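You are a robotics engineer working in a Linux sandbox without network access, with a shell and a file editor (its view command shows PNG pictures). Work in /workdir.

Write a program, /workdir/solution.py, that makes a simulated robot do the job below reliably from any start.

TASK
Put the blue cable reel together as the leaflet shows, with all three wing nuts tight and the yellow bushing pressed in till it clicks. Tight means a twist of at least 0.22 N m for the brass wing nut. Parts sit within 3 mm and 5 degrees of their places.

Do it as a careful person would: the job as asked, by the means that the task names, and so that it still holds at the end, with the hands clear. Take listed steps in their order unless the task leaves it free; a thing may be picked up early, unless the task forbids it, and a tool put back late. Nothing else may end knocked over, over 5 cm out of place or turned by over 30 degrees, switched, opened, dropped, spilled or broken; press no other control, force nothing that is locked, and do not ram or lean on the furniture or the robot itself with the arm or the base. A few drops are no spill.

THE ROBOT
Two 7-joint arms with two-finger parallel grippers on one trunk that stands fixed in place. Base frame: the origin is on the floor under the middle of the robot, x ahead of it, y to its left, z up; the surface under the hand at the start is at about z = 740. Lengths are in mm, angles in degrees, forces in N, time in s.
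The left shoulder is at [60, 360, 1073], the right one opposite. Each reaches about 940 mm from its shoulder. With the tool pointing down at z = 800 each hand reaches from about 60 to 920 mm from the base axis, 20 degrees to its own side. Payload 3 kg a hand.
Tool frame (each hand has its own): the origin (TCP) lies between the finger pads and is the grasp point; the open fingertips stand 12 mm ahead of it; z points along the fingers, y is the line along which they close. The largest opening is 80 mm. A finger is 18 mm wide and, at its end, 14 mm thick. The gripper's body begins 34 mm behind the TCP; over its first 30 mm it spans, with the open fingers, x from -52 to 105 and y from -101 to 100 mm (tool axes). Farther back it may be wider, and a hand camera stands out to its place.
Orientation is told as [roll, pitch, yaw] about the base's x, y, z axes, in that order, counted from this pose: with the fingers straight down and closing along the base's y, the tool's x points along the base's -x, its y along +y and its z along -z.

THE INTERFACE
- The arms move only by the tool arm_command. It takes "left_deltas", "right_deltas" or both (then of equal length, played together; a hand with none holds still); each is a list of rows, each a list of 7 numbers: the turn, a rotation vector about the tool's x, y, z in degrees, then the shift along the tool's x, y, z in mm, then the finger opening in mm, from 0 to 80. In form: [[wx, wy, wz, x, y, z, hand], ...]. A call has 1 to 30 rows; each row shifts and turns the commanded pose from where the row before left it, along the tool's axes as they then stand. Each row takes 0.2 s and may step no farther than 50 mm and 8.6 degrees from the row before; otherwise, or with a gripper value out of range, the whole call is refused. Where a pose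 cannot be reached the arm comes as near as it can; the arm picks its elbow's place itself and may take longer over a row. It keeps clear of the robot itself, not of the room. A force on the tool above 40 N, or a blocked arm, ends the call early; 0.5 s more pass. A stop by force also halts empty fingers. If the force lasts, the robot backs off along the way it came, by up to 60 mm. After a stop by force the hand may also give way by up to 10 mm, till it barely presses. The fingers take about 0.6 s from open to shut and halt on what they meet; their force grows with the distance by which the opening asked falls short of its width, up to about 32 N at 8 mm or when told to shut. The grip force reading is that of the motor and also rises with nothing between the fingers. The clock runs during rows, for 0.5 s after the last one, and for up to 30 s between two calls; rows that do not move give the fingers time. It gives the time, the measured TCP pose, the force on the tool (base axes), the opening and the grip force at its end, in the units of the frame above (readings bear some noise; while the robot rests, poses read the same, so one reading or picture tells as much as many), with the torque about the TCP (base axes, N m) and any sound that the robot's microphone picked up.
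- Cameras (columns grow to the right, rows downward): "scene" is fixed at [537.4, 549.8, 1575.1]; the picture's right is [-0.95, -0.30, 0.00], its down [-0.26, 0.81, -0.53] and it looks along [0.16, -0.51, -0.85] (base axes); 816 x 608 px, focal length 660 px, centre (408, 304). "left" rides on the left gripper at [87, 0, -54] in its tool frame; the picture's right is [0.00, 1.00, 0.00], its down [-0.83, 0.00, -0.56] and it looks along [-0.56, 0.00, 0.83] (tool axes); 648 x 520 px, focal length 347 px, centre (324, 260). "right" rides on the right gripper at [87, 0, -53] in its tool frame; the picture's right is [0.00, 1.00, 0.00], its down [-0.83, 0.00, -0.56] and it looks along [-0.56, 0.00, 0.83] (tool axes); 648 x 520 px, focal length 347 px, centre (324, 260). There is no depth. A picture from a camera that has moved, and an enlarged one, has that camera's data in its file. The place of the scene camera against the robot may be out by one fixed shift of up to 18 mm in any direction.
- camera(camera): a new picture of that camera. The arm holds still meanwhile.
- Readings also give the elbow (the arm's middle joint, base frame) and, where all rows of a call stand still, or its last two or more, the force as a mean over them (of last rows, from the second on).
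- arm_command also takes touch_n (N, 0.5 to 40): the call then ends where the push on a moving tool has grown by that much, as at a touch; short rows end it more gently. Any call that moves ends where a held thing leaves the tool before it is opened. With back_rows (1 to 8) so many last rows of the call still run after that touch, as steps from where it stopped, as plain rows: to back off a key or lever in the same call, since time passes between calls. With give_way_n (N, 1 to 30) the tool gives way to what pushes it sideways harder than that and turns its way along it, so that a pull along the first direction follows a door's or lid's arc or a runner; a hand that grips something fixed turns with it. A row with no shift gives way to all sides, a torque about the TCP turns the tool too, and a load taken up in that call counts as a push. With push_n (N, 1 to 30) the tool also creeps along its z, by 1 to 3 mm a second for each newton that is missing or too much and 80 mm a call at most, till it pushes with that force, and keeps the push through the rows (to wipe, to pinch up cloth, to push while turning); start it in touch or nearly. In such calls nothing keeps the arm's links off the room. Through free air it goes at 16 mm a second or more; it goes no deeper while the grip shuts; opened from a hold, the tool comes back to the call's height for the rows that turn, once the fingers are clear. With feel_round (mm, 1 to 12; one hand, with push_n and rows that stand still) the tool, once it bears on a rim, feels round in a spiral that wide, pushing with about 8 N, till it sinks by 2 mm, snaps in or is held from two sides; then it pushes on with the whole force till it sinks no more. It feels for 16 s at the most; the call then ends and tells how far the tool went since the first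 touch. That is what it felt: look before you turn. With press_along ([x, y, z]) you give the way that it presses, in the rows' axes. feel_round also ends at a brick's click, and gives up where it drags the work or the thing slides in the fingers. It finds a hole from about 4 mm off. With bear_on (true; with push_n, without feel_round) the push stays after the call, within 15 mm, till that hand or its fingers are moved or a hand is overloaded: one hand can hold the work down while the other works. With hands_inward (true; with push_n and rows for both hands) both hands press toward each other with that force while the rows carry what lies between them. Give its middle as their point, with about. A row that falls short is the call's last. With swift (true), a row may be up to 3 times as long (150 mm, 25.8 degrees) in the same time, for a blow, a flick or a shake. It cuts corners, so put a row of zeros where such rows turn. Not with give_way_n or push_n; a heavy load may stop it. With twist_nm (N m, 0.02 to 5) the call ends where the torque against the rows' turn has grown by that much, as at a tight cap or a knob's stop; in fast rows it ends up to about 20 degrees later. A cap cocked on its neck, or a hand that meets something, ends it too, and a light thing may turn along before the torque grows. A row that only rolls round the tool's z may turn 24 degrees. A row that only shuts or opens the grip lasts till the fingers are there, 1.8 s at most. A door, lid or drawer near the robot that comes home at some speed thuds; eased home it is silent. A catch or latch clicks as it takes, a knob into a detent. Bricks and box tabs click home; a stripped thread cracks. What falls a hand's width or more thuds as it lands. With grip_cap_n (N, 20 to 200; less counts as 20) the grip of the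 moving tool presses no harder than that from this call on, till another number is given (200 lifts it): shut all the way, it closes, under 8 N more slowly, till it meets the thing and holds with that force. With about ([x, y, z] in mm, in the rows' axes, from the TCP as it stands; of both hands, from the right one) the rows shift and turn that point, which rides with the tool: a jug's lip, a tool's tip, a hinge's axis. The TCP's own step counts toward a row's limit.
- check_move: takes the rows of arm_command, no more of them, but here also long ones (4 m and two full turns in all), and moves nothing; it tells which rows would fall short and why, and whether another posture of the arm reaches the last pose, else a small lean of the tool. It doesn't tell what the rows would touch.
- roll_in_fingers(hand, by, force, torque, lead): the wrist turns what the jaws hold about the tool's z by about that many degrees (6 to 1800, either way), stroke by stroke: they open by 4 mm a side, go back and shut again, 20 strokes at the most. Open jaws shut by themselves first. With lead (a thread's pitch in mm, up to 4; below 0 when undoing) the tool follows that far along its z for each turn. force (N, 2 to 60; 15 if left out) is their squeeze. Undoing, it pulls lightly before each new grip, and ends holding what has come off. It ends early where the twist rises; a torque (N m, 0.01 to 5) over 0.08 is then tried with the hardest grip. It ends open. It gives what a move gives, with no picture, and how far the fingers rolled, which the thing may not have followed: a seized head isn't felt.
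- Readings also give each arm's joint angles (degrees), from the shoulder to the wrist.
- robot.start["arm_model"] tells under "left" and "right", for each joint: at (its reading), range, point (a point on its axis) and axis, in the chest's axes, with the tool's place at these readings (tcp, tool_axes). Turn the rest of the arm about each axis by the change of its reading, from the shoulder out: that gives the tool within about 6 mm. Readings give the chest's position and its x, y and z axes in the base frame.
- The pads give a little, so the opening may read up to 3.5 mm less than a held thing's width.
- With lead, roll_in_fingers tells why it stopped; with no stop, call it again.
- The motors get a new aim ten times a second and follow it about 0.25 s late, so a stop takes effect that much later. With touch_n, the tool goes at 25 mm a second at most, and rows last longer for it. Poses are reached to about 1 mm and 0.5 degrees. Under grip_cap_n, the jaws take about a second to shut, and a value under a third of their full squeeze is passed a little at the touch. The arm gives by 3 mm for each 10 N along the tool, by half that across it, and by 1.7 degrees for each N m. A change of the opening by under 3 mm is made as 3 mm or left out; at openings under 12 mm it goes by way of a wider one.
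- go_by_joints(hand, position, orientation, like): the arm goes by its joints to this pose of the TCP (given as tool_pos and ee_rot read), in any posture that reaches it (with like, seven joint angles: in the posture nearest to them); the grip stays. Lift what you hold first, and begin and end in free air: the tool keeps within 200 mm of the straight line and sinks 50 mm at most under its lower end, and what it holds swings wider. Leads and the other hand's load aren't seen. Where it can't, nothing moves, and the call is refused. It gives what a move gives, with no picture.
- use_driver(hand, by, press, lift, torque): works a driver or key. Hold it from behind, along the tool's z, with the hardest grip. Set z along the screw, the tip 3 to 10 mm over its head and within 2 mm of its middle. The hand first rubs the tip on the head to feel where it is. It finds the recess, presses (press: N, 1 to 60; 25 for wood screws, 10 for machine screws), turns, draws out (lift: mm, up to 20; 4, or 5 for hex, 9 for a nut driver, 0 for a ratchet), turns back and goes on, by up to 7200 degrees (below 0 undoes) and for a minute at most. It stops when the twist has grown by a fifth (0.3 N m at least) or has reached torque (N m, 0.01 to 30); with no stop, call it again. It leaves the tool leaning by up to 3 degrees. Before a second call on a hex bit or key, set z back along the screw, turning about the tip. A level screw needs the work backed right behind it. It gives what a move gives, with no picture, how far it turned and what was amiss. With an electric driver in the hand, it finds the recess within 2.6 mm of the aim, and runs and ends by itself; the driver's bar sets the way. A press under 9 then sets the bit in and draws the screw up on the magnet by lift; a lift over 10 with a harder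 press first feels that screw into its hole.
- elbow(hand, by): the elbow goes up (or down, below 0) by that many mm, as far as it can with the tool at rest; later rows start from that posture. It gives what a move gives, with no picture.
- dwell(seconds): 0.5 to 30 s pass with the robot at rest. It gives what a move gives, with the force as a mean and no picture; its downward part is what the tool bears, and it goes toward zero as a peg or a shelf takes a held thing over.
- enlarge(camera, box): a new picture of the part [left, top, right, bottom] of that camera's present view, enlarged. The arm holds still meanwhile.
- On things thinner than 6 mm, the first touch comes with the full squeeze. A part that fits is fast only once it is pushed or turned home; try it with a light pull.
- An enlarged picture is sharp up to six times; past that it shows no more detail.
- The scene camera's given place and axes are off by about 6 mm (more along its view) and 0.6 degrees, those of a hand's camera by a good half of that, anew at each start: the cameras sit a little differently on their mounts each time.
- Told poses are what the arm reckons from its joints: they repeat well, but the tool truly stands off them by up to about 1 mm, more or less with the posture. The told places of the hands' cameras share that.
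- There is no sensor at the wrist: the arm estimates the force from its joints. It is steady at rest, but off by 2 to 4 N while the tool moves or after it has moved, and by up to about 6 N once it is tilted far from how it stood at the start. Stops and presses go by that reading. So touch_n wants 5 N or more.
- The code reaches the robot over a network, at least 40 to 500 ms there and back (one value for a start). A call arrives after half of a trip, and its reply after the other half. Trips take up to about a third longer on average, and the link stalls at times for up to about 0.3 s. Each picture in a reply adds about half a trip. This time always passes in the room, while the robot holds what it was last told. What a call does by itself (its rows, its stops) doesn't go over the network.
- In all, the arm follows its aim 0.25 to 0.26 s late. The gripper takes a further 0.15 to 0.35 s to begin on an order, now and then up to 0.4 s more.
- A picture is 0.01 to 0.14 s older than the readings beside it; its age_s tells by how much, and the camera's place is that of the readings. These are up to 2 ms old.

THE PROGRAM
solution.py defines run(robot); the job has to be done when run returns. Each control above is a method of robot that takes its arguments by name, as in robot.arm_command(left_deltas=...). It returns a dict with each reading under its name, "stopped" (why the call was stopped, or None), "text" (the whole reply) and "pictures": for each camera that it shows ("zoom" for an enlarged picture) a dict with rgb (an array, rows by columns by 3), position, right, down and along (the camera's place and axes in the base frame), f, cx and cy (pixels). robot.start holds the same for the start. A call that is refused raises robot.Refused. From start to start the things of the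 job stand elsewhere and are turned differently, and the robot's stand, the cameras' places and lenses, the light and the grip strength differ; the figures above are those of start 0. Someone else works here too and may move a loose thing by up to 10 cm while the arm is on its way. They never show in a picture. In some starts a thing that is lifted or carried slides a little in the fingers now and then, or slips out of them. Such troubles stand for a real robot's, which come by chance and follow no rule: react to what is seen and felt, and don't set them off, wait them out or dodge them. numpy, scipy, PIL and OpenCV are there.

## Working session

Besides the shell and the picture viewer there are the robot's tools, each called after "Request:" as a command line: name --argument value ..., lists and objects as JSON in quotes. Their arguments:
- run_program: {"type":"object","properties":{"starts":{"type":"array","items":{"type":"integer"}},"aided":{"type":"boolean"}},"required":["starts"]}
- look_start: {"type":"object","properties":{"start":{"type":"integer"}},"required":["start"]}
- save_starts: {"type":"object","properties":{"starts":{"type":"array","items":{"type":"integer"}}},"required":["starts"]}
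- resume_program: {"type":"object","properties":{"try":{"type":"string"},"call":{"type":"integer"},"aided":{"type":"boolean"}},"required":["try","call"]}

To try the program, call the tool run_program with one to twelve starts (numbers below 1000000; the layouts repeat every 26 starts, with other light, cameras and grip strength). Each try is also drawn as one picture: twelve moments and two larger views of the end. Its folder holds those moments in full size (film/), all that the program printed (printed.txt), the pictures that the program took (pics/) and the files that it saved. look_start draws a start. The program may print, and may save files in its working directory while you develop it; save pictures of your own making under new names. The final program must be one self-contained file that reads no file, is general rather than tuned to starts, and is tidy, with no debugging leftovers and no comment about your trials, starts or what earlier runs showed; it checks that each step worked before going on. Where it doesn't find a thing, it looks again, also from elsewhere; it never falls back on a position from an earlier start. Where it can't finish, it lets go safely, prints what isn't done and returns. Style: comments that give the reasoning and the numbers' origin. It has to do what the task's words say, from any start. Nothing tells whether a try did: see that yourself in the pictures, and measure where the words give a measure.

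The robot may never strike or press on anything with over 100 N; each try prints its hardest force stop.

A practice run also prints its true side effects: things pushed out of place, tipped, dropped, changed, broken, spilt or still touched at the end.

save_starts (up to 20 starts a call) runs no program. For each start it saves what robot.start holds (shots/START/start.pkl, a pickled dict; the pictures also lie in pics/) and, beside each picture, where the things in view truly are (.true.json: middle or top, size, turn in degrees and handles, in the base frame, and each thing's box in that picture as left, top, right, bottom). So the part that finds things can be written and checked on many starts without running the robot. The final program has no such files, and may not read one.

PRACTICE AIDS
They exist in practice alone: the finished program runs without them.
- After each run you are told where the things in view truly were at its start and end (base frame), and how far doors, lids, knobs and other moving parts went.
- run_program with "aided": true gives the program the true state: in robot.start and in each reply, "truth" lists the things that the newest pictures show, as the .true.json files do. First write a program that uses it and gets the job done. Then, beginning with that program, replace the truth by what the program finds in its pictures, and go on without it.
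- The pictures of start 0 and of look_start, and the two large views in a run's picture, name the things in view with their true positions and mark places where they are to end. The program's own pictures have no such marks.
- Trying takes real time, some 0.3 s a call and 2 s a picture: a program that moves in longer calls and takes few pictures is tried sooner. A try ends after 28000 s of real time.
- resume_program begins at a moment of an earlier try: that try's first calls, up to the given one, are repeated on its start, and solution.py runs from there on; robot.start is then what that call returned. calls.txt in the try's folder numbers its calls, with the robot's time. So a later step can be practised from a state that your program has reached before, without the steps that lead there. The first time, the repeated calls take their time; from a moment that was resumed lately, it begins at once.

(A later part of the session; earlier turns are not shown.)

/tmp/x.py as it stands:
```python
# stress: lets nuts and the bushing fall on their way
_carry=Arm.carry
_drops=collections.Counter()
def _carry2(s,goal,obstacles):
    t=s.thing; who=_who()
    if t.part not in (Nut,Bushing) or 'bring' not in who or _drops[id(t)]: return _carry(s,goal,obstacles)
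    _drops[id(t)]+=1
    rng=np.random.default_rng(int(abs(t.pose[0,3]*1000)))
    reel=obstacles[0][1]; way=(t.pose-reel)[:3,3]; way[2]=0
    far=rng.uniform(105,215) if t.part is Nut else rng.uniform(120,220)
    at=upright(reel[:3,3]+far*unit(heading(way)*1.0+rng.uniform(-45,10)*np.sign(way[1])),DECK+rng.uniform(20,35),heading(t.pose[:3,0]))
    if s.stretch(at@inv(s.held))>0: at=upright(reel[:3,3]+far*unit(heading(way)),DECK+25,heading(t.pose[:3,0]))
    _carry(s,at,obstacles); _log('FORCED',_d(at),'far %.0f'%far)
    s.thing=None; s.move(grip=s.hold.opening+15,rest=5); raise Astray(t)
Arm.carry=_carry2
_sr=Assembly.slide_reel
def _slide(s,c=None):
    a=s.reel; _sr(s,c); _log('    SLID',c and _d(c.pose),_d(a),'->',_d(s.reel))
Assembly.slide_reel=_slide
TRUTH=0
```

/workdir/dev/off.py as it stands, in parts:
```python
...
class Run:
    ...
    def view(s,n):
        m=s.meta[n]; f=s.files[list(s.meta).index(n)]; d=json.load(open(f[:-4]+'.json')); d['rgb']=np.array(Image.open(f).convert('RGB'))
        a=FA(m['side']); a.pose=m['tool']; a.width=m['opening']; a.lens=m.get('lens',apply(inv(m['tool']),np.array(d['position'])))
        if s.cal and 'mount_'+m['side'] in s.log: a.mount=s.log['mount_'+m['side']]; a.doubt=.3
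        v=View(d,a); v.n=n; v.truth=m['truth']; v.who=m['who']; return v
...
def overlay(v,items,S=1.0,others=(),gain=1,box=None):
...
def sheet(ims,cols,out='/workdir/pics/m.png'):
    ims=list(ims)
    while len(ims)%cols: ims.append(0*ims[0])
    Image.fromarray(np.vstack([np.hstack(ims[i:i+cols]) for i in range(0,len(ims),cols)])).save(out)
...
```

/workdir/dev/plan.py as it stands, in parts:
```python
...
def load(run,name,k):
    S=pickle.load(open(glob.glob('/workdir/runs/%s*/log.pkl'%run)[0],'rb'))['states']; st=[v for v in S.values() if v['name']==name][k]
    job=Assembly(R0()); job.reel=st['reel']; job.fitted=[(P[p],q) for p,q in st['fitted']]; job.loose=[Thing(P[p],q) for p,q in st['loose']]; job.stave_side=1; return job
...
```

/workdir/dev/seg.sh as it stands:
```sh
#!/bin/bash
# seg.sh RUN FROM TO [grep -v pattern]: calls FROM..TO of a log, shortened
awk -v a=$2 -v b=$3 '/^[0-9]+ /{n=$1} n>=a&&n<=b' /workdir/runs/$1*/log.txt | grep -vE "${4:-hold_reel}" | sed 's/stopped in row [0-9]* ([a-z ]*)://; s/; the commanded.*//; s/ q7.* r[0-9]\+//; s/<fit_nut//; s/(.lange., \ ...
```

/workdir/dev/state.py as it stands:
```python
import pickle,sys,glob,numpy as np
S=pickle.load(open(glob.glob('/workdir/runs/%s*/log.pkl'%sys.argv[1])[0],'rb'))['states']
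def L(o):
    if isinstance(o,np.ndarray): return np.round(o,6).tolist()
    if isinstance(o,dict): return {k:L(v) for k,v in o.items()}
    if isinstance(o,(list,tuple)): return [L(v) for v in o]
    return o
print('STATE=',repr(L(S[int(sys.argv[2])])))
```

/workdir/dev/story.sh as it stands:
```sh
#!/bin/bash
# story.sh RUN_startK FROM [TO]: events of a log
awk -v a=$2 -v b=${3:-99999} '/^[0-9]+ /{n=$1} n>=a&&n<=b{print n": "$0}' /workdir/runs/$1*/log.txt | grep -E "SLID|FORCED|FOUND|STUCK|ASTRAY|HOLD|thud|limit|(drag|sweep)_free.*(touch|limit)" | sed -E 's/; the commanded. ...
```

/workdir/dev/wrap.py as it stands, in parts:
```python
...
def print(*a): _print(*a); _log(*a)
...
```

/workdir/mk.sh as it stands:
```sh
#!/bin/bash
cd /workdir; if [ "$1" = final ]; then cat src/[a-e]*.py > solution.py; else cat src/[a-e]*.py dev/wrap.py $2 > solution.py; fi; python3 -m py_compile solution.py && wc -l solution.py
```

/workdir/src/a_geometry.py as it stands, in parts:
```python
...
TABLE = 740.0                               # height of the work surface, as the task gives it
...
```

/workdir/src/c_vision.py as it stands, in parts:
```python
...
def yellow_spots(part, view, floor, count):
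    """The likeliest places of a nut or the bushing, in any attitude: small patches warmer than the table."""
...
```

```bash
cd /workdir; ls runs/061_start164 runs/061_start164/film; cat runs/061_start164/printed.txt | tail -5; dev/seg.sh 061_start164 799 835 | cut -c1-200 | tail -50
```

```text
runs/061_start164:
calls.txt
film
film.png
log.pkl
log.txt
pics
printed.txt
solution.py

runs/061_start164/film:
00_0s.png
01_73s.png
02_127s.png
03_186s.png
04_261s.png
05_412s.png
06_572s.png
07_882s.png
08_1033s.png
09_1208s.png
10_1490s.png
11_1718s.png
DROP 670 bring<start_nut [670.5 135.9 890.8]
astray 670 fit_nut the wing nut goes astray
DROP 709 carry<set_down [617.  209.3 771.1]
astray 709 fit_nut the wing nut goes astray
The reel is together.
799 r fit_nut<g [ 734.4 -170.9 968.2] y100.1 l37.9 m0.03 w 0.0 g 21.7 
== STATE 799 fit_nut
800 l park<arm_on [ 482. 400.5 1000.1] y-0.3 l0.1 m-0.06 w 23.5 g 0.0 
801 r look_at_reel<fit_bushing [667.5 -16.5 973.2] y-0.2 l0.2 m-0.03 w 0.0 g 21.3 
 fit locate<see_reel upper flange [802] 0.82 [706.8 -17. 835.9] y28.8 t0.0 ERR [-0.2 0. 0.4] y0.8 truetilt 0 
 HOLD right bushing cost 0 w39 lean 0 -> 0 [706.8 -17. 855. ] y-1.2 t0.0
805 r grip<take [ 618.7 -193.7 929.2] y60.3 l0.2 m-0.01 w 63.9 g 0.0 
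806 r grip<take [ 618.9 -193.1 792.8] y60.2 l0.2 m0.03 w 63.9 g 0.1 
 fit locate<grip bushing [807] 0.82 [ 621.2 -195.2 740. ] y0.0 t0.0 ERR [-0.8 -0.2 0. ] y0.0 truetilt 0 
808 r grip<take [ 621.8 -195.8 781.5] y60.2 l0.2 m0.00 w 63.9 g 0.1 
809 r grip<take [ 621.2 -195.2 766.3] y59.8 l0.2 m0.10 w 63.9 g 0.0 
810 r grip<take [ 621.2 -195.1 766.5] y59.8 l0.2 m0.10 w 39.4 g 39.0 
811 r grip<take [ 621.3 -195.1 772.8] y59.9 l0.2 m-0.06 w 39.4 g 38.6 
812 r carry<bring [706.7 -17.4 907.9] y58.7 l0.1 m-0.02 w 38.4 g 35.5 
813 r bring<insert [706.6 -16.6 904.9] y58.7 l0.2 m0.04 w 38.4 g 34.8 
 fit locate_held<see_held bushing [814] 0.96 [706.7 -16.6 878.8] y-1.3 t0.1 ERR [-0.3 0.4 0.8] y0.0 truetilt 0 inhand [ 0.1 -0.1 26.1] [ 0. 0.1 -0. ]
 fit locate_held<see_held bushing [814] 0.90 [706.4 -17.1 879.1] y-1.3 t0.5 ERR [-0.5 -0.1 1.1] y0.0 truetilt 0 inhand [ 0.6 -0.2 25.8] [ 0.1 0.4 -0. ]
 fit locate_held<see_held bushing [814] 0.96 [707.8 -15. 877.9] y-1.3 t1.2 ERR [ 0.6 1.8 -0.1] y0.0 truetilt 0 inhand [-1.9 -0.2 27. ] [ 0.1 -1.2 0. ]
 fit see_reel<bring upper flange [814] 0.95 [706.9 -16.9 836.1] y28.8 t0.0 ERR [-0.1 0.1 0.6] y0.8 truetilt 0 
815 r lower<insert [706.5 -16.6 905. ] y58.7 l0.2 m0.04 w 38.4 g 35.3 
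816 r lower<insert [706.5 -16.8 896.1] y58.7 l0.2 m-0.03 w 38.4 g 34.8 
817 r lower<insert [706.9 -16.3 882.6] y58.7 l0.2 m0.08 w 38.4 g 34.7 touch
818 r fit_bushing<g [706.9 -16.3 882.5] y58.7 l0.2 m0.09 w 50.3 g 0.0 
819 r press_home<fit_bushing [706.9 -16.4 900.2] y58.7 l0.2 m-0.17 w 50.3 g 0.1 
820 r press_home<fit_bushing [707. -16.7 900. ] y58.7 l0.4 m-0.16 w 22.4 g 0.1 
821 r press_home<fit_bushing [707.1 -16.8 890.3] y58.7 l0.3 m0.05 w 22.4 g 0.0 touch
822 r press<press_home [706.9 -16.8 890.2] y58.7 l0.4 m-0.03 w 22.4 g 0.5 
823 r press<press_home [707.3 -16.7 890.1] y58.7 l0.4 m0.03 w 22.4 g 0.2 
824 r press<press_home [707.3 -16.8 890.1] y58.7 l0.4 m0.02 w 22.4 g 0.1 
825 r press<press_home [707.4 -16.8 890. ] y58.7 l0.4 m0.04 w 22.4 g 0.0 
826 r press<press_home [707.4 -16.7 889.9] y58.7 l0.5 m0.02 w 22.4 g 0.7 
827 r press<press_home [707.3 -17. 889. ] y58.7 l0.2 m0.08 w 22.4 g 1.3 heard: snap
828 r fit_bushing<g [706.5 -17.2 929.1] y58.7 l0.4 m-0.05 w 22.4 g 0.1 
== STATE 828 fit_bushing
829 r look_at_reel<assemble [667.2 -17.1 975.3] y0.2 l0.1 m0.01 w 22.4 g 0.0 
 fit locate<see_reel upper flange [830] 0.75 [706.7 -17.1 835.9] y28.6 t0.0 ERR [-0.3 -0.1 0.4] y0.6 truetilt 0 
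 fit is_seated<assemble bushing [830] 0.83 [707.4 -16.6 856. ] y-1.4 t1.0 ERR [0.3 0.3 1. ] y0.0 truetilt 0 
The reel is together.
831 l park<withdraw [480.7 399.6 999.9] y-0.4 l0.1 m-0.10 w 23.5 g 0.0 
832 r park<withdraw [ 479.9 -400.7 999.3] y0.3 l0.2 m-0.03 w 22.4 g 0.1 
```

```bash
cd /workdir; dev/seg.sh 061_start166 228 262 | cut -c1-200 | head -70; cat dev/off.py; cat dev/fp.py
```

```text
228 r carry<bring [ 648.9 -133.1 892. ] y89.2 l0.1 m0.10 w 13.7 g 43.9 
FORCED [ 649.1 -133.3 876.7] y89.2 t0.0 far 127
229 r bring<start_nut [ 648.9 -133.1 892. ] y89.2 l0.1 m0.11 w 44.9 g 0.0 heard: thud
!! ASTRAY fit_nut the wing nut goes astray [ 648.9 -133.5 876.7] y89.2 t0.1 line ['fit_nut', 'start_nut', 'bring', '_carry2']
== STATE 229 astray 1
230 r free_hands<recover [ 649.4 -133.4 929.5] y89.1 l0.2 m0.06 w 44.9 g 0.0 
231 r look_round<find_again [606.2 -97.6 971.1] y-40.0 l0.2 m-0.05 w 79.6 g 0.0 
233 r look_round<find_again [ 603.8 -166. 969.6] y35.0 l0.1 m-0.07 w 79.6 g 0.1 
235 r look_round<find_again [ 667.9 -184.9 969.7] y110.1 l0.2 m0.01 w 79.6 g 0.1 
237 r look_round<find_again [ 703.2 -128.2 970.2] y-175.0 l0.1 m-0.06 w 79.6 g 0.0 
239 r look_round<find_again [606.8 -97.5 969.3] y-40.4 l0.2 m0.02 w 79.6 g 0.1 
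241 r look_round<find_again [ 603.5 -165.4 971. ] y35.0 l0.2 m-0.06 w 79.6 g 0.0 
243 r look_round<find_again [ 668. -184.8 970.3] y110.1 l0.1 m-0.18 w 79.6 g 0.0 
245 r look_round<find_again [ 704.2 -128.3 969.2] y-175.0 l0.1 m0.08 w 79.6 g 0.0 
247 r look_round<find_again [721.7 -29.2 969.6] y-40.2 l0.1 m-0.05 w 79.6 g 0.1 
249 r look_round<find_again [745.8 -82.1 969.7] y35.2 l0.1 m-0.07 w 79.6 g 0.0 
251 r look_round<find_again [ 759.4 -119. 969.6] y110.0 l0.0 m0.09 w 79.6 g 0.1 
253 r look_round<find_again [746.8 -85.5 970.2] y-175.0 l0.4 m-0.07 w 79.6 g 0.0 
 all wing nut 0.56 [710.6 91.7 845.6] y-23.0 t59.9 ERR [ 62.8 -199.9 91.8] y39.0 truetilt 0
 fit is_confirmed<find_again wing nut [248] 0.00 [710.6 91.7 845.6] y-23.0 t59.9 ERR [ 62.8 -199.9 91.8] y39.0 truetilt 0 
 fit is_confirmed<find_again wing nut [250] 0.50 [710.6 91.7 845.6] y-23.0 t59.9 ERR [ 62.8 -199.9 91.8] y39.0 truetilt 0 
 fit is_confirmed<find_again wing nut [252] 0.92 [710.6 91.7 845.6] y-23.0 t59.9 ERR [ 62.8 -199.9 91.8] y39.0 truetilt 0 
 fit is_confirmed<find_again wing nut [254] 0.33 [710.6 91.7 845.6] y-23.0 t59.9 ERR [ 62.8 -199.9 91.8] y39.0 truetilt 0 
255 r park<arm_on [ 480. -399.7 999.9] y-0.3 l0.4 m0.07 w 79.6 g 0.1 
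256 l look_round<find_again [668.6 56.3 970.3] y39.9 l0.3 m-0.08 w 80.0 g 0.1 
258 l look_round<find_again [665.9 123. 970.3] y-34.9 l0.0 m-0.06 w 80.0 g 0.0 
260 l look_round<find_again [729.4 144.2 970. ] y-109.9 l0.3 m-0.13 w 80.0 g 0.0 
262 l look_round<find_again [750.2 93. 969.8] y175.0 l0.1 m-0.12 w 80.0 g 0.0 
import sys,json,glob,pickle,time,os
from PIL import Image
exec(''.join(open(f).read() for f in sorted(glob.glob('/workdir/src/[a-e]*.py'))))
if os.path.exists('/workdir/pics/m.png'): os.remove('/workdir/pics/m.png')
np.set_printoptions(precision=2,suppress=True,linewidth=200)
PARTS={p.name:p for p in(LowerFlange,UpperFlange,Tube,Stave,Nut,Bushing,Rod,Comb)}
NAMES={LowerFlange:'lower reel flange',UpperFlange:'upper reel flange',Tube:'axle tube',Stave:'barrel stave',Nut:'brass wing nut',Bushing:'axle bushing'}
class FA:
    def __init__(s,side): s.mount=np.eye(4); s.side=side; s.doubt=4
class Run:
    def __init__(s,n,cal=True,start=''):
        s.dir=glob.glob('/workdir/runs/%03d_start%s'%(n,start or '*'))[0]; s.log=pickle.load(open(glob.glob(s.dir+'/**/log.pkl',recursive=True)[0],'rb')); s.meta={m['n']:m for m in s.log['views']}; s.cal=cal; s.files=sorted((f for f in glob.glob(s.dir+'/pics/*.png') if not os.path.basename(f).startswith('000') and 'scene' not in f),key=lambda f:int(os.path.basename(f).split('_')[0])); s.fits=s.log['fits']; s.files=s.files[len(s.files)-len(s.meta):]
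    def view(s,n):
        m=s.meta[n]; f=s.files[list(s.meta).index(n)]; d=json.load(open(f[:-4]+'.json')); d['rgb']=np.array(Image.open(f).convert('RGB'))
        a=FA(m['side']); a.pose=m['tool']; a.width=m['opening']; a.lens=m.get('lens',apply(inv(m['tool']),np.array(d['position'])))
        if s.cal and 'mount_'+m['side'] in s.log: a.mount=s.log['mount_'+m['side']]; a.doubt=.3
        v=View(d,a); v.n=n; v.truth=m['truth']; v.who=m['who']; return v
def truepose(part,t):
    T=upright(t['centre'],t['foot_top_z'][0],t['yaw']+(90 if part is Stave else 0))
    return T@nudge(x=3.9) if part is Stave else T
def overlay(v,items,S=1.0,others=(),gain=1,box=None):
    im=cv2.resize(np.clip(v.rgb[...,:3]*gain,0,255).astype(np.uint8),None,fx=S,fy=S,interpolation=cv2.INTER_CUBIC)
    for j,(part,pose) in enumerate(items):
        E=v.visible_edges(part,pose,others)
        if not len(E): continue
        T=inv(v.pose)@pose; at=v.project(T,E)[0]; m,n,s=v.match(T,E,2); ok=(norm(m-at,axis=1)<1.2)&(s>2*FAINT)
        for q,o in zip((at+.5)*S-.5,ok): cv2.circle(im,(int(q[0]*16),int(q[1]*16)),16,(0,255,0) if o else (255,0,0),-1,cv2.LINE_AA,4)
    if box: im=im[int(box[1]*S):int(box[3]*S),int(box[0]*S):int(box[2]*S)].copy()
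    cv2.putText(im,str(v.n),(4,14),0,0.5,(255,0,255),1)
    return im
def sheet(ims,cols,out='/workdir/pics/m.png'):
    ims=list(ims)
    while len(ims)%cols: ims.append(0*ims[0])
    Image.fromarray(np.vstack([np.hstack(ims[i:i+cols]) for i in range(0,len(ims),cols)])).save(out)
def desc(T): return 'xyz %s yaw %.1f tilt %.1f'%(T[:3,3],heading(T[:3,0]),tilt(T))
exec(open('/workdir/dev/off.py').read())
ims=[]
for st,near,k in ((141,(648,263),0),(158,(621,468),-1),(140,(764,176),0)):
    R=Run(60,start=st)
    f=[f for f in R.fits if f['who']=='all' and norm(f['T'][:2,3]-near)<4 and f['share']>.6][k]
    for n in f['views']:
        v=R.view(n); c=v.pixels(apply(inv(v.pose),f['T'][:3,3])); c=np.clip(c,(75,75),(573,445))
        ims.append(overlay(v,[(Nut,f['T'])][:n==f['views'][0]],2,(),box=(c[0]-75,c[1]-75,c[0]+75,c[1]+75))[:298,:298])
sheet(ims,4)
```

```bash
cd /workdir; cat > dev/t166.py <<'E'
exec(open('/workdir/dev/off.py').read())
R=Run(61,start=166)
ims=[]
for n in (232,234,236,238):
    v=R.view(n); ims.append(overlay(v,[],1.0))
    print(n,[(t['name'],t['centre']) for t in v.truth if 'nut' in t['name'] or 'bush' in t['name']])
    print([ (s[:2,3].round()) for s in yellow_spots(Nut,v,TABLE,6)])
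st=R.log['states'][229]
print([(p,q[:3,3]) for p,q in st['loose']])
sheet(ims,2)
E
python3 dev/t166.py
```

```text
232 [('axle bushing', [581.0, -217.0, 751.0]), ('brass wing nut', [593.0, 293.0, 749.0]), ('brass wing nut', [654.0, 297.0, 749.0]), ('brass wing nut', [608.0, -186.0, 749.0])]
[array([ 585., -226.]), array([ 580., -211.]), array([ 606., -184.])]
234 [('axle bushing', [581.0, -217.0, 751.0]), ('brass wing nut', [593.0, 293.0, 749.0]), ('brass wing nut', [654.0, 297.0, 749.0]), ('brass wing nut', [608.0, -186.0, 749.0])]
[array([ 588., -221.]), array([ 575., -218.])]
236 [('axle bushing', [581.0, -217.0, 751.0]), ('brass wing nut', [593.0, 293.0, 749.0]), ('brass wing nut', [654.0, 297.0, 749.0]), ('brass wing nut', [608.0, -186.0, 749.0])]
[array([ 576., -216.]), array([ 608., -192.])]
238 [('axle bushing', [581.0, -217.0, 751.0]), ('brass wing nut', [593.0, 293.0, 749.0]), ('brass wing nut', [654.0, 297.0, 749.0]), ('brass wing nut', [608.0, -186.0, 749.0])]
[array([ 611., -186.]), array([ 569., -222.]), array([ 588., -214.])]
[('wing nut', array([657.06, 295.1 , 740.  ])), ('wing nut', array([ 648.87, -133.48,  876.7 ])), ('wing nut', array([594.41, 292.08, 740.  ])), ('bushing', array([ 604.7 , -192.94,  740.  ])), ('comb', array([786.36, 256.84, 740.  ]))]
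```

View /workdir/pics/m.png

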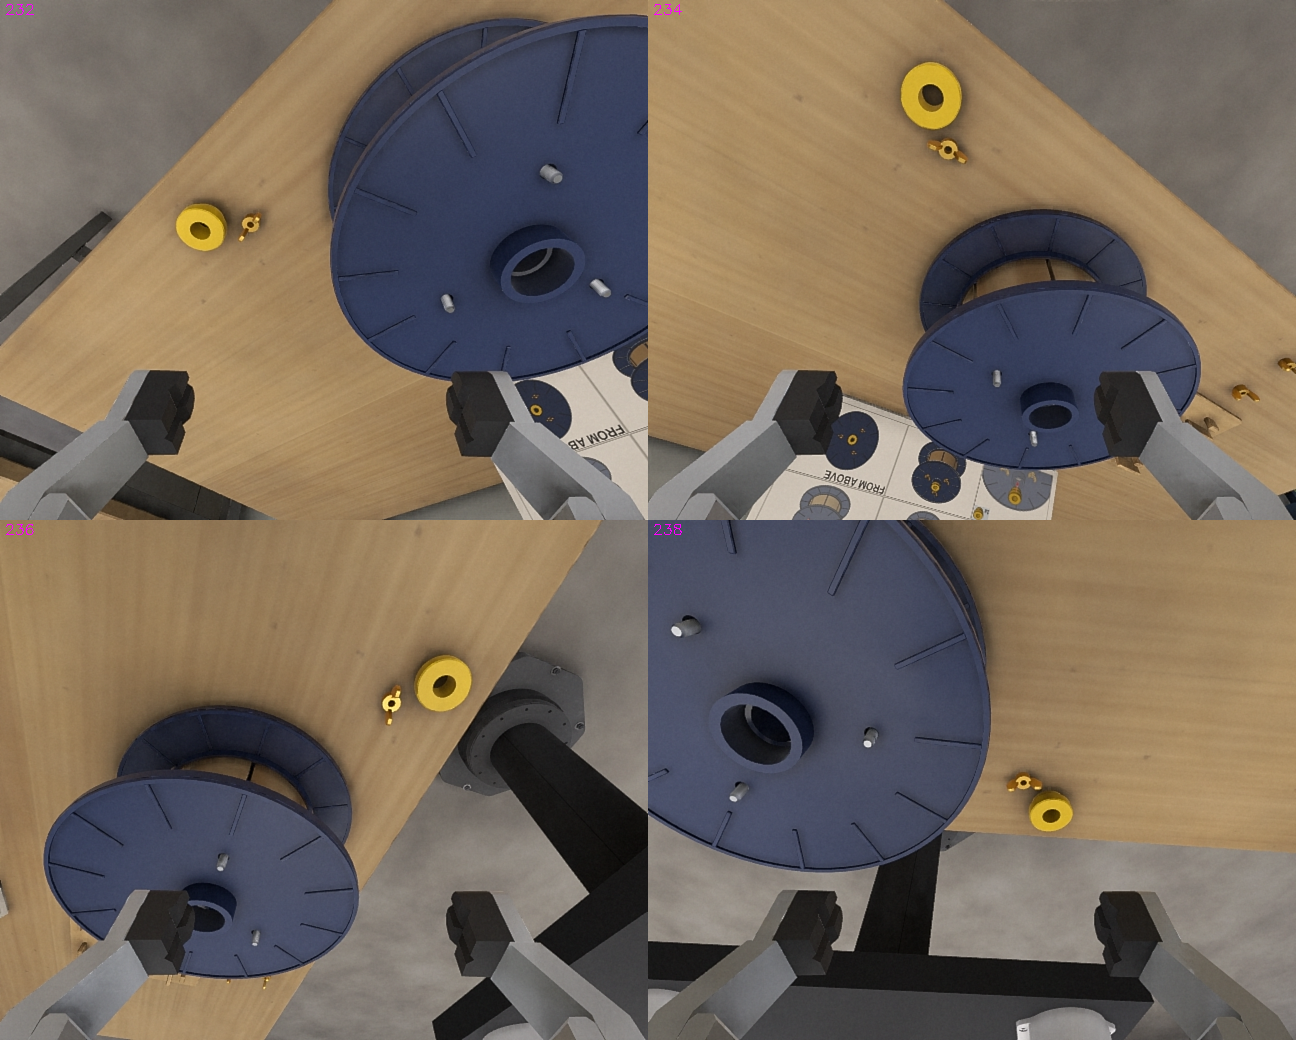

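```bash
cd /workdir; dev/story.sh 061_start168 445 640; echo; dev/story.sh 061_start165 385 600; echo; dev/story.sh 061_start183 590 700
```

```text
447: FORCED [639 120 872] y80 t0 far 144
448: 448 l bring<start_nut [639 121 889 ] y-99 l0 m-0 w 44 g 0 heard: thud
448: !! ASTRAY fit_nut [639 121 872] y80 t0 [start_nut, bring, _carry2]
456: FOUND nut [640 121 740 ] y82 t0 z2 1 xup 0  truetilt 0
475: SLID [640 121 740 ] y82 t0 [716 -0 740 ] y24 t0 -> [712 -17 740 ] y29 t0
477: HOLD left nut cost 168 w32 lean 53 -> 53 [587 360 742] y-150 t0
490: !! ASTRAY fit_nut [639 121 740 ] y81 t0 [take, stand_free, grip]
504: FOUND nut [646 118 740 ] y-25 t0 z2 1 xup 0  truetilt 0
511: SLID [646 118 740 ] y-25 t0 [712 -16 740 ] y29 t0 -> [713 -16 740 ] y29 t0
517: 517 l drag_free<stand_free [645 124 773] y-67 l24 m-0 w 14 g 0 stopped in row 6 (left hand): touch
527: FOUND nut [646 117 740 ] y-28 t0 z2 1 xup 0  truetilt 0
530: SLID [646 117 740 ] y-28 t0 [713 -16 740 ] y29 t0 -> [712 -17 740 ] y29 t0
536: 536 l drag_free<stand_free [645 123 773] y-67 l25 m-0 w 13 g 0 stopped in row 6 (left hand): touch
546: FOUND nut [646 117 740 ] y153 t0 z2 1 xup 0  truetilt 0
549: SLID [646 117 740 ] y153 t0 [712 -17 740 ] y29 t0 -> [712 -16 740 ] y29 t0
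558: 558 l drag_free<stand_free [643 123 773] y-67 l25 m-0 w 14 g 0 stopped in row 6 (left hand): touch
568: FOUND nut [646 116 740 ] y152 t0 z2 1 xup 0  truetilt 0
571: SLID [646 116 740 ] y152 t0 [712 -16 740 ] y29 t0 -> [712 -16 740 ] y29 t0
577: 577 l drag_free<stand_free [644 122 773 ] y-67 l24 m0 w 14 g 0 stopped in row 6 (left hand): touch
587: FOUND nut [647 116 740 ] y-24 t0 z2 1 xup 0  truetilt 0
590: SLID [647 116 740 ] y-24 t0 [712 -16 740 ] y29 t0 -> [712 -16 740 ] y29 t0
596: 596 l drag_free<stand_free [646 122 773] y-67 l25 m0 w 14 g 0 stopped in row 6 (left hand): touch
606: FOUND nut [649 114 740 ] y155 t0 z2 1 xup 0  truetilt 0
609: SLID [649 114 740 ] y155 t0 [712 -16 740 ] y29 t0 -> [712 -16 740 ] y29 t0
615: 615 l drag_free<stand_free [646 119 773] y-67 l25 m0 w 13 g 0 stopped in row 7 (left hand): touch
625: FOUND nut [648 114 740 ] y-24 t0 z2 1 xup 0  truetilt 0
625: !! STUCK fit_nut no way to grip the nut [take]
633: FOUND nut [648 115 740 ] y-24 t0 z2 1 xup 0  truetilt 0
640: SLID [648 115 740 ] y-24 t0 [712 -17 740 ] y29 t0 -> [712 -17 740 ] y29 t0

388: FORCED [660 140 874] y-81 t0 far 131
389: 389 l bring<start_nut [661 140 890] y-81 l0 m-0 w 44 g 0 heard: thud
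389: !! ASTRAY fit_nut [661 140 874] y-81 t0 [start_nut, bring, _carry2]
413: FOUND nut [692 124 756] y-48 t63 z2 -0 xup 0  truetilt 124
432: SLID [692 124 756] y-48 t63 [705 17 740 ] y32 t0 -> [ 723 -107 740 ] y30 t0
434: HOLD left nut cost 202 w32 lean 7 -> 81 [651 -41 858.] y180 t33
438: !! ASTRAY fit_nut [692 124 756] y-48 t63 [take, stand_free, grip]
487: FOUND nut [716 7 759] y131 t46 z2 -0 xup -0  truetilt 135
504: SLID None [ 723 -108 740 ] y30 t0 -> [807 -60 740 ] y29 t0
522: SLID [716 7 759] y131 t46 [807 -60 740 ] y29 t0 -> [ 742 -180 740 ] y30 t0
538: FOUND nut [778 14 750] y-33 t61 z2 -0 xup 0  truetilt 119
541: SLID [778 14 750] y-33 t61 [ 742 -180 740 ] y30 t0 -> [ 742 -180 740 ] y30 t0
547: 547 l drag_free<stand_free [782 17 767] y-70 l0 m-0 w 13 g 0 stopped in row 7 (left hand): touch
557: FOUND nut [762 10 740 ] y94 t0 z2 1 xup 0  truetilt 0
572: SLID None [ 742 -180 740 ] y30 t0 -> [670 -60 740 ] y30 t0
575: SLID [762 10 740 ] y94 t0 [670 -60 740 ] y30 t0 -> [669 -60 740 ] y30 t0
577: !! STUCK fit_nut no way to grip the nut [take, stand_free, drag_free]
584: FOUND nut [765 21 740 ] y-71 t0 z2 1 xup 0  truetilt 0
591: SLID [765 21 740 ] y-71 t0 [669 -60 740 ] y29 t0 -> [670 -60 740 ] y29 t0
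593: !! STUCK fit_nut no way to grip the nut [take, stand_free, drag_free]
600: FOUND nut [766 21 740 ] y-68 t0 z2 1 xup 0  truetilt 0

596: FORCED [676 63 884] y-87 t0 far 90
597: !! ASTRAY fit_nut [676 64 885] y-87 t0 [start_nut, bring, _carry2]
605: FOUND nut [675 65 851 ] y91 t0 z2 1 xup 0  truetilt 0
609: HOLD left nut cost 0 w14 lean 0 -> 0 [654 6 851 ] y-169 t0
620: FORCED [658 100 871] y93 t0 far 131
621: 621 l bring<start_nut [657 100 886] y-86 l0 m-0 w 45 g 0 heard: thud
621: !! ASTRAY fit_nut [657 100 871] y93 t0 [start_nut, bring, _carry2]
695: !! STUCK recover lost the nut line [recover, _find_again, find_again]
```

```bash
cd /workdir; FORCE=1 W=200 dev/seg.sh 061_start168 476 521 "look_round|  all |is_confirmed|check " | head -50;  FORCE=1 W=200 dev/seg.sh 061_start168 534 540 "look_round|  all |is_confirmed|check "; dev/story.sh 061_start168 640 1030 | grep -E "FOUND|HOLD|STUCK" | head -30
```

```text
477 r park<arm_on [ 479.1 -399.4 999.9] y-0.1 l0.1 f [0.9 2.7 1.4] m-0.04 w 56.5 g 0.0 
 HOLD left wing nut cost 168 w32 lean 53 -> 53 [587. 360. 742.9] y-150.0 t0.0
480 l grip<stand_free [617.1 134.1 979.5] y152.3 l53.0 f [-1.2 1.3 1. ] m-0.14 w 45.6 g 0.0 
481 l straighten<grip [ 617.2 134.2 1039.8] y152.6 l52.9 f [-1.6 0.7 1.5] m-0.09 w 45.6 g 0.0 
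 STRAIGHTEN left 482 [162.0, -19.0, -138.5, 142.7, 6.1, -30.1, -198.7] -> [-2.1, -19.8, -3.3, 144.6, -1.3, 55.1, -4.3]
483 l grip<stand_free [616.3 133.8 979. ] y151.9 l52.9 f [-1.5 0.8 1.7] m-0.08 w 45.6 g 0.0 
484 l grip<stand_free [616.1 134.3 780.1] y151.9 l53.0 f [-1.4 0.5 1.9] m-0.05 w 45.6 g 0.1 
 fit locate<grip wing nut [485] 0.63 [639.8 121.3 740. ] y81.7 t0.0 ERR [-0.2 -0.7 0.5] y0.7 truetilt 0 
486 l grip<stand_free [623.8 129.1 773.9] y151.7 l53.1 f [-1.5 1. 1.9] m-0.10 w 45.6 g 0.1 
487 l grip<stand_free [636.8 123.2 763.1] y151.8 l53.1 f [-1.6 0.7 1.9] m-0.13 w 45.6 g 0.1 
488 l grip<stand_free [636.7 123.1 763.1] y151.4 l52.9 f [-2.1 0.4 1.6] m-0.12 w 2.5 g 43.9 
489 l grip<stand_free [636.7 123.1 763.1] y151.4 l52.9 f [-1.9 0.3 1.5] m-0.11 w 46.0 g 0.1 
490 l grip<stand_free [624.5 129.9 773.9] y151.4 l52.9 f [-0.6 0.2 0.8] m-0.14 w 46.0 g 0.0 
!! ASTRAY fit_nut the wing nut goes astray [639.8 121.3 740. ] y81.7 t0.0 line ['fit_nut', 'take', 'stand_free', 'grip']
== STATE 490 astray 0
491 l free_hands<recover [623.9 130. 930.4] y151.5 l52.8 f [-0.7 -0.1 1.4] m0.00 w 46.0 g 0.1 
 STRAIGHTEN left 496 [147.3, -33.5, -112.7, 110.9, -36.0, 60.2, 90.5] -> [-2.3, -19.8, -3.2, 144.5, -0.9, 55.2, -4.8]
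 FOUND wing nut [646.7 118.8 740. ] y-25.5 t0.0 z2 1.00 xup 0.00 ERR [0.7 0.8 0.5] y1.5 truetilt 0
506 l look_at_reel<recover [672.6 -17.1 974.7] y-0.1 l0.1 f [-0.9 -0.1 1.2] m0.08 w 79.8 g 0.2 
 fit locate<see_reel upper flange [507] 0.96 [712.3 -17.1 835.8] y29.7 t0.0 ERR [ 0.3 -0.1 0.3] y0.7 truetilt 0 
== STATE 507 recover
508 l look_at_reel [672.6 -16.9 974.8] y-0.2 l0.1 f [-1. -0.1 1.2] m0.09 w 79.8 g 0.1 
 fit locate<see_reel upper flange [509] 0.94 [712.3 -16.9 835.9] y29.7 t0.0 ERR [0.3 0.1 0.4] y0.7 truetilt 0 
510 l park<arm_on [ 479.4 400.4 1000.9] y-0.1 l0.2 f [-0.8 -0.2 1.1] m-0.03 w 79.8 g 0.1 
511 r look_at_reel<slide_reel [672.4 -16. 975.5] y-0.1 l0.0 f [-1.3 -1.6 -0.9] m0.00 w 56.5 g 0.0 
 fit locate<see_reel upper flange [512] 0.87 [713. -16.7 836.2] y29.5 t0.0 ERR [1. 0.3 0.7] y0.5 truetilt 0 
 SLID [646.7 118.8 740. ] y-25.5 t0.0 [712.3 -16.9 740. ] y29.7 t0.0 -> [713. -16.7 740. ] y29.5 t0.0
513 r park<arm_on [ 480.8 -400.8 999.9] y-0.1 l0.0 f [ 0. -0.3 -0.4] m0.00 w 56.5 g 0.2 
515 l drag_free<stand_free [645.6 124. 936.8] y-67.2 l25.0 f [-0.2 0.5 1.4] m-0.08 w 14.1 g 0.0 
516 l drag_free<stand_free [645. 125.4 784.5] y-67.2 l25.0 f [-1.1 1.7 1.2] m-0.05 w 14.1 g 0.0 
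517 l drag_free<stand_free [645.2 124.8 773.1] y-67.2 l24.9 f [-1.2 0.8 2.6] m-0.07 w 14.1 g 0.1 touch
518 l drag_free<stand_free [646. 159.8 768.3] y-67.2 l25.0 f [-1.3 -0.4 2. ] m-0.03 w 14.1 g 0.0 
519 l drag_free<stand_free [644.7 159.5 929.7] y-67.1 l24.8 f [0.1 0.6 1.1] m-0.06 w 14.1 g 0.1 
534 l drag_free<stand_free [645.5 122. 936.9] y-67.6 l25.0 f [-0.8 -0.5 1.1] m0.02 w 13.4 g 0.1 
535 l drag_free<stand_free [645.2 122.8 784.4] y-67.6 l25.0 f [-1.2 1.4 0.8] m-0.05 w 13.4 g 0.0 
536 l drag_free<stand_free [645.1 123.1 773.2] y-67.5 l25.0 f [-1.4 0.7 1.5] m-0.11 w 13.4 g 0.0 touch
537 l drag_free<stand_free [631.5 154.8 767.5] y-67.6 l25.1 f [-1.4 0. 2.4] m-0.05 w 13.4 g 0.0 
538 l drag_free<stand_free [630.5 155.2 930.4] y-67.5 l25.0 f [-0.7 -0.3 1.4] m-0.12 w 13.4 g 0.1 
659: FOUND nut [650 114 740 ] y-24 t0 z2 1 xup 0  truetilt 0
678: FOUND nut [649 114 740 ] y156 t0 z2 1 xup 0  truetilt 0
697: FOUND nut [650 114 740 ] y156 t0 z2 1 xup 0  truetilt 0
716: FOUND nut [650 113 740 ] y155 t0 z2 1 xup 0  truetilt 0
735: FOUND nut [650 113 740 ] y156 t0 z2 1 xup 0  truetilt 0
754: FOUND nut [650 113 740 ] y156 t0 z2 1 xup 0  truetilt 0
754: !! STUCK fit_nut no way to grip the nut [take]
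762: FOUND nut [650 113 740 ] y-24 t0 z2 1 xup 0  truetilt 0
785: FOUND nut [651 113 740 ] y156 t0 z2 1 xup 0  truetilt 0
804: FOUND nut [652 112 740 ] y156 t0 z2 1 xup 0  truetilt 0
823: FOUND nut [654 112 740 ] y-24 t0 z2 1 xup 0  truetilt 0
842: FOUND nut [654 112 740 ] y156 t0 z2 1 xup 0  truetilt 0
861: FOUND nut [655 111 740 ] y-22 t0 z2 1 xup 0  truetilt 0
880: FOUND nut [655 110 740 ] y155 t0 z2 1 xup 0  truetilt 0
880: !! STUCK fit_nut no way to grip the nut [take]
888: FOUND nut [655 110 740 ] y-25 t0 z2 1 xup 0  truetilt 0
914: FOUND nut [655 110 740 ] y154 t0 z2 1 xup 0  truetilt 0
933: FOUND nut [663 123 750] y-178 t61 z2 -0 xup 0  truetilt 119
952: FOUND nut [663 123 750] y1 t61 z2 -0 xup 0  truetilt 119
971: FOUND nut [680 127 750] y-150 t61 z2 -0 xup 0  truetilt 119
1002: FOUND nut [682 130 750] y-148 t61 z2 -0 xup 0  truetilt 119
1021: FOUND nut [683 130 750] y-149 t61 z2 -0 xup 0  truetilt 119
1021: !! STUCK fit_nut no way to grip the nut [take]
```

```bash
cd /workdir; cat > dev/t183.py <<'E'
exec(open('/workdir/dev/off.py').read())
R=Run(61,start=183)
ims=[]
ns=[n for n in R.meta if n>621][:4]
for n in ns:
    v=R.view(n); ims.append(overlay(v,[],1.0))
for n in [n for n in R.meta if n>621][:40]:
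    print(n,[(t['centre'],t.get('tilt')) for t in R.meta[n]['truth'] if 'nut' in t['name'] and t['centre'][2]<850])
sheet(ims,2)
E
python3 dev/t183.py | head -14
```

```text
624 [([698.0, 81.0, 755.0], 90)]
626 [([698.0, 81.0, 755.0], 90)]
628 [([698.0, 81.0, 755.0], 90)]
630 [([698.0, 81.0, 755.0], 90)]
632 [([698.0, 81.0, 755.0], 90)]
634 [([698.0, 81.0, 755.0], 90)]
636 [([698.0, 81.0, 755.0], 90)]
638 [([698.0, 81.0, 755.0], 90)]
640 [([698.0, 81.0, 755.0], 90)]
642 [([698.0, 81.0, 755.0], 90)]
644 [([698.0, 81.0, 755.0], 90)]
646 [([698.0, 81.0, 755.0], 90)]
648 [([698.0, 81.0, 755.0], 90)]
650 [([698.0, 81.0, 755.0], 90)]
```

View /workdir/pics/m.png

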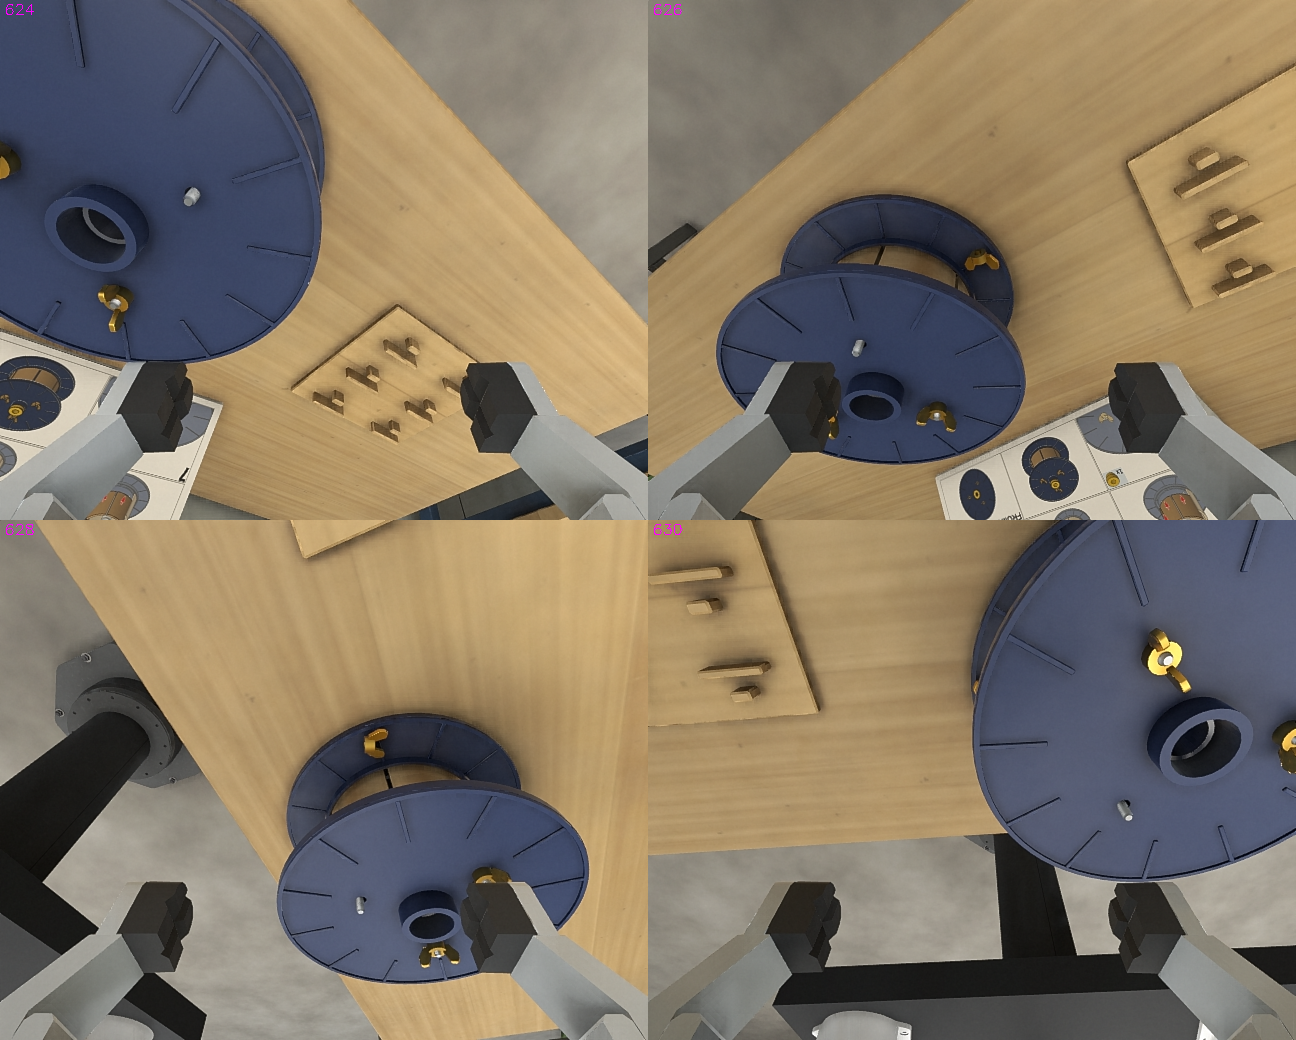

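```bash
cd /workdir; ls dev; cat dev/ed.py; grep -l _resume dev/* ; cat dev/res.sh 2>/dev/null; python3 - <<'E'
import json,glob
for f in sorted(glob.glob('/workdir/shots/*/pics/*scene*.true.json'))[:13]:
    d=json.load(open(f)); d=d if isinstance(d,list) else d.get('things',d)
    print(f.split('/')[3],[(t['name'],t.get('centre'),t.get('size'),t.get('yaw')) for t in d if 'leaf' in t['name']])
E
```

```text
base0.py
base1.py
brief.sh
c1.py
comb.py
ed.py
fp.py
fpset.pkl
fpset.py
g1.py
g2.py
g3.py
g4.py
geo.py
heldset.py
hs.py
mock.py
mont.py
mountL.pkl
off.py
p0.pkl
plan.py
plan2.py
res.sh
resid.py
seg.sh
show.py
slides.py
src_before_tidy
state.py
story.sh
sum.sh
t1.py
t10.py
t11.py
t12.py
t13.py
t166.py
t183.py
t2.py
t3.py
t4.py
t5.py
t6.py
t7.py
t8.py
t9.py
wrap.py
x1.py
x2.py
x3.py
x4.py
x5.py
x6.py
x_drop.py
def sub(f,a,b,n=1):
    f='/workdir/'+f; s=open(f).read()
    assert s.count(a)>=1,('missing',a[:60]); assert n==0 or s.count(a)==n,('count',s.count(a),a[:60])
    open(f,'w').write(s.replace(a,b))
def between(f,a,b,new):
    f='/workdir/'+f; s=open(f).read(); i=s.index(a); j=s.index(b,i) if b else len(s)
    open(f,'w').write(s[:i]+new+s[j:])
A,B,C,D,E='src/a_geometry.py','src/b_parts.py','src/c_vision.py','src/d_arm.py','src/e_job.py'
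dev/res.sh
dev/wrap.py
#!/bin/bash
# res.sh RUN CALL [extra python]: builds a solution that goes on from a saved state
cd /workdir; (python3 dev/state.py $1 $2; echo "$3"; cat <<'E2'
def experiment(robot):
    job=_resume(robot,STATE)
    if STATE['name'].startswith('astray'): job.busy=job.loose[int(STATE['name'].split()[1])]; job.recover()
    globals()['Assembly']=lambda r: job
    _run(robot)
E2
) > /tmp/x.py; ./mk.sh dev /tmp/x.py
0 []
1 []
10 []
11 []
12 []
2 []
3 []
4 []
5 []
6 []
7 []
8 []
9 []grep: dev/src_before_tidy: Is a directory
```

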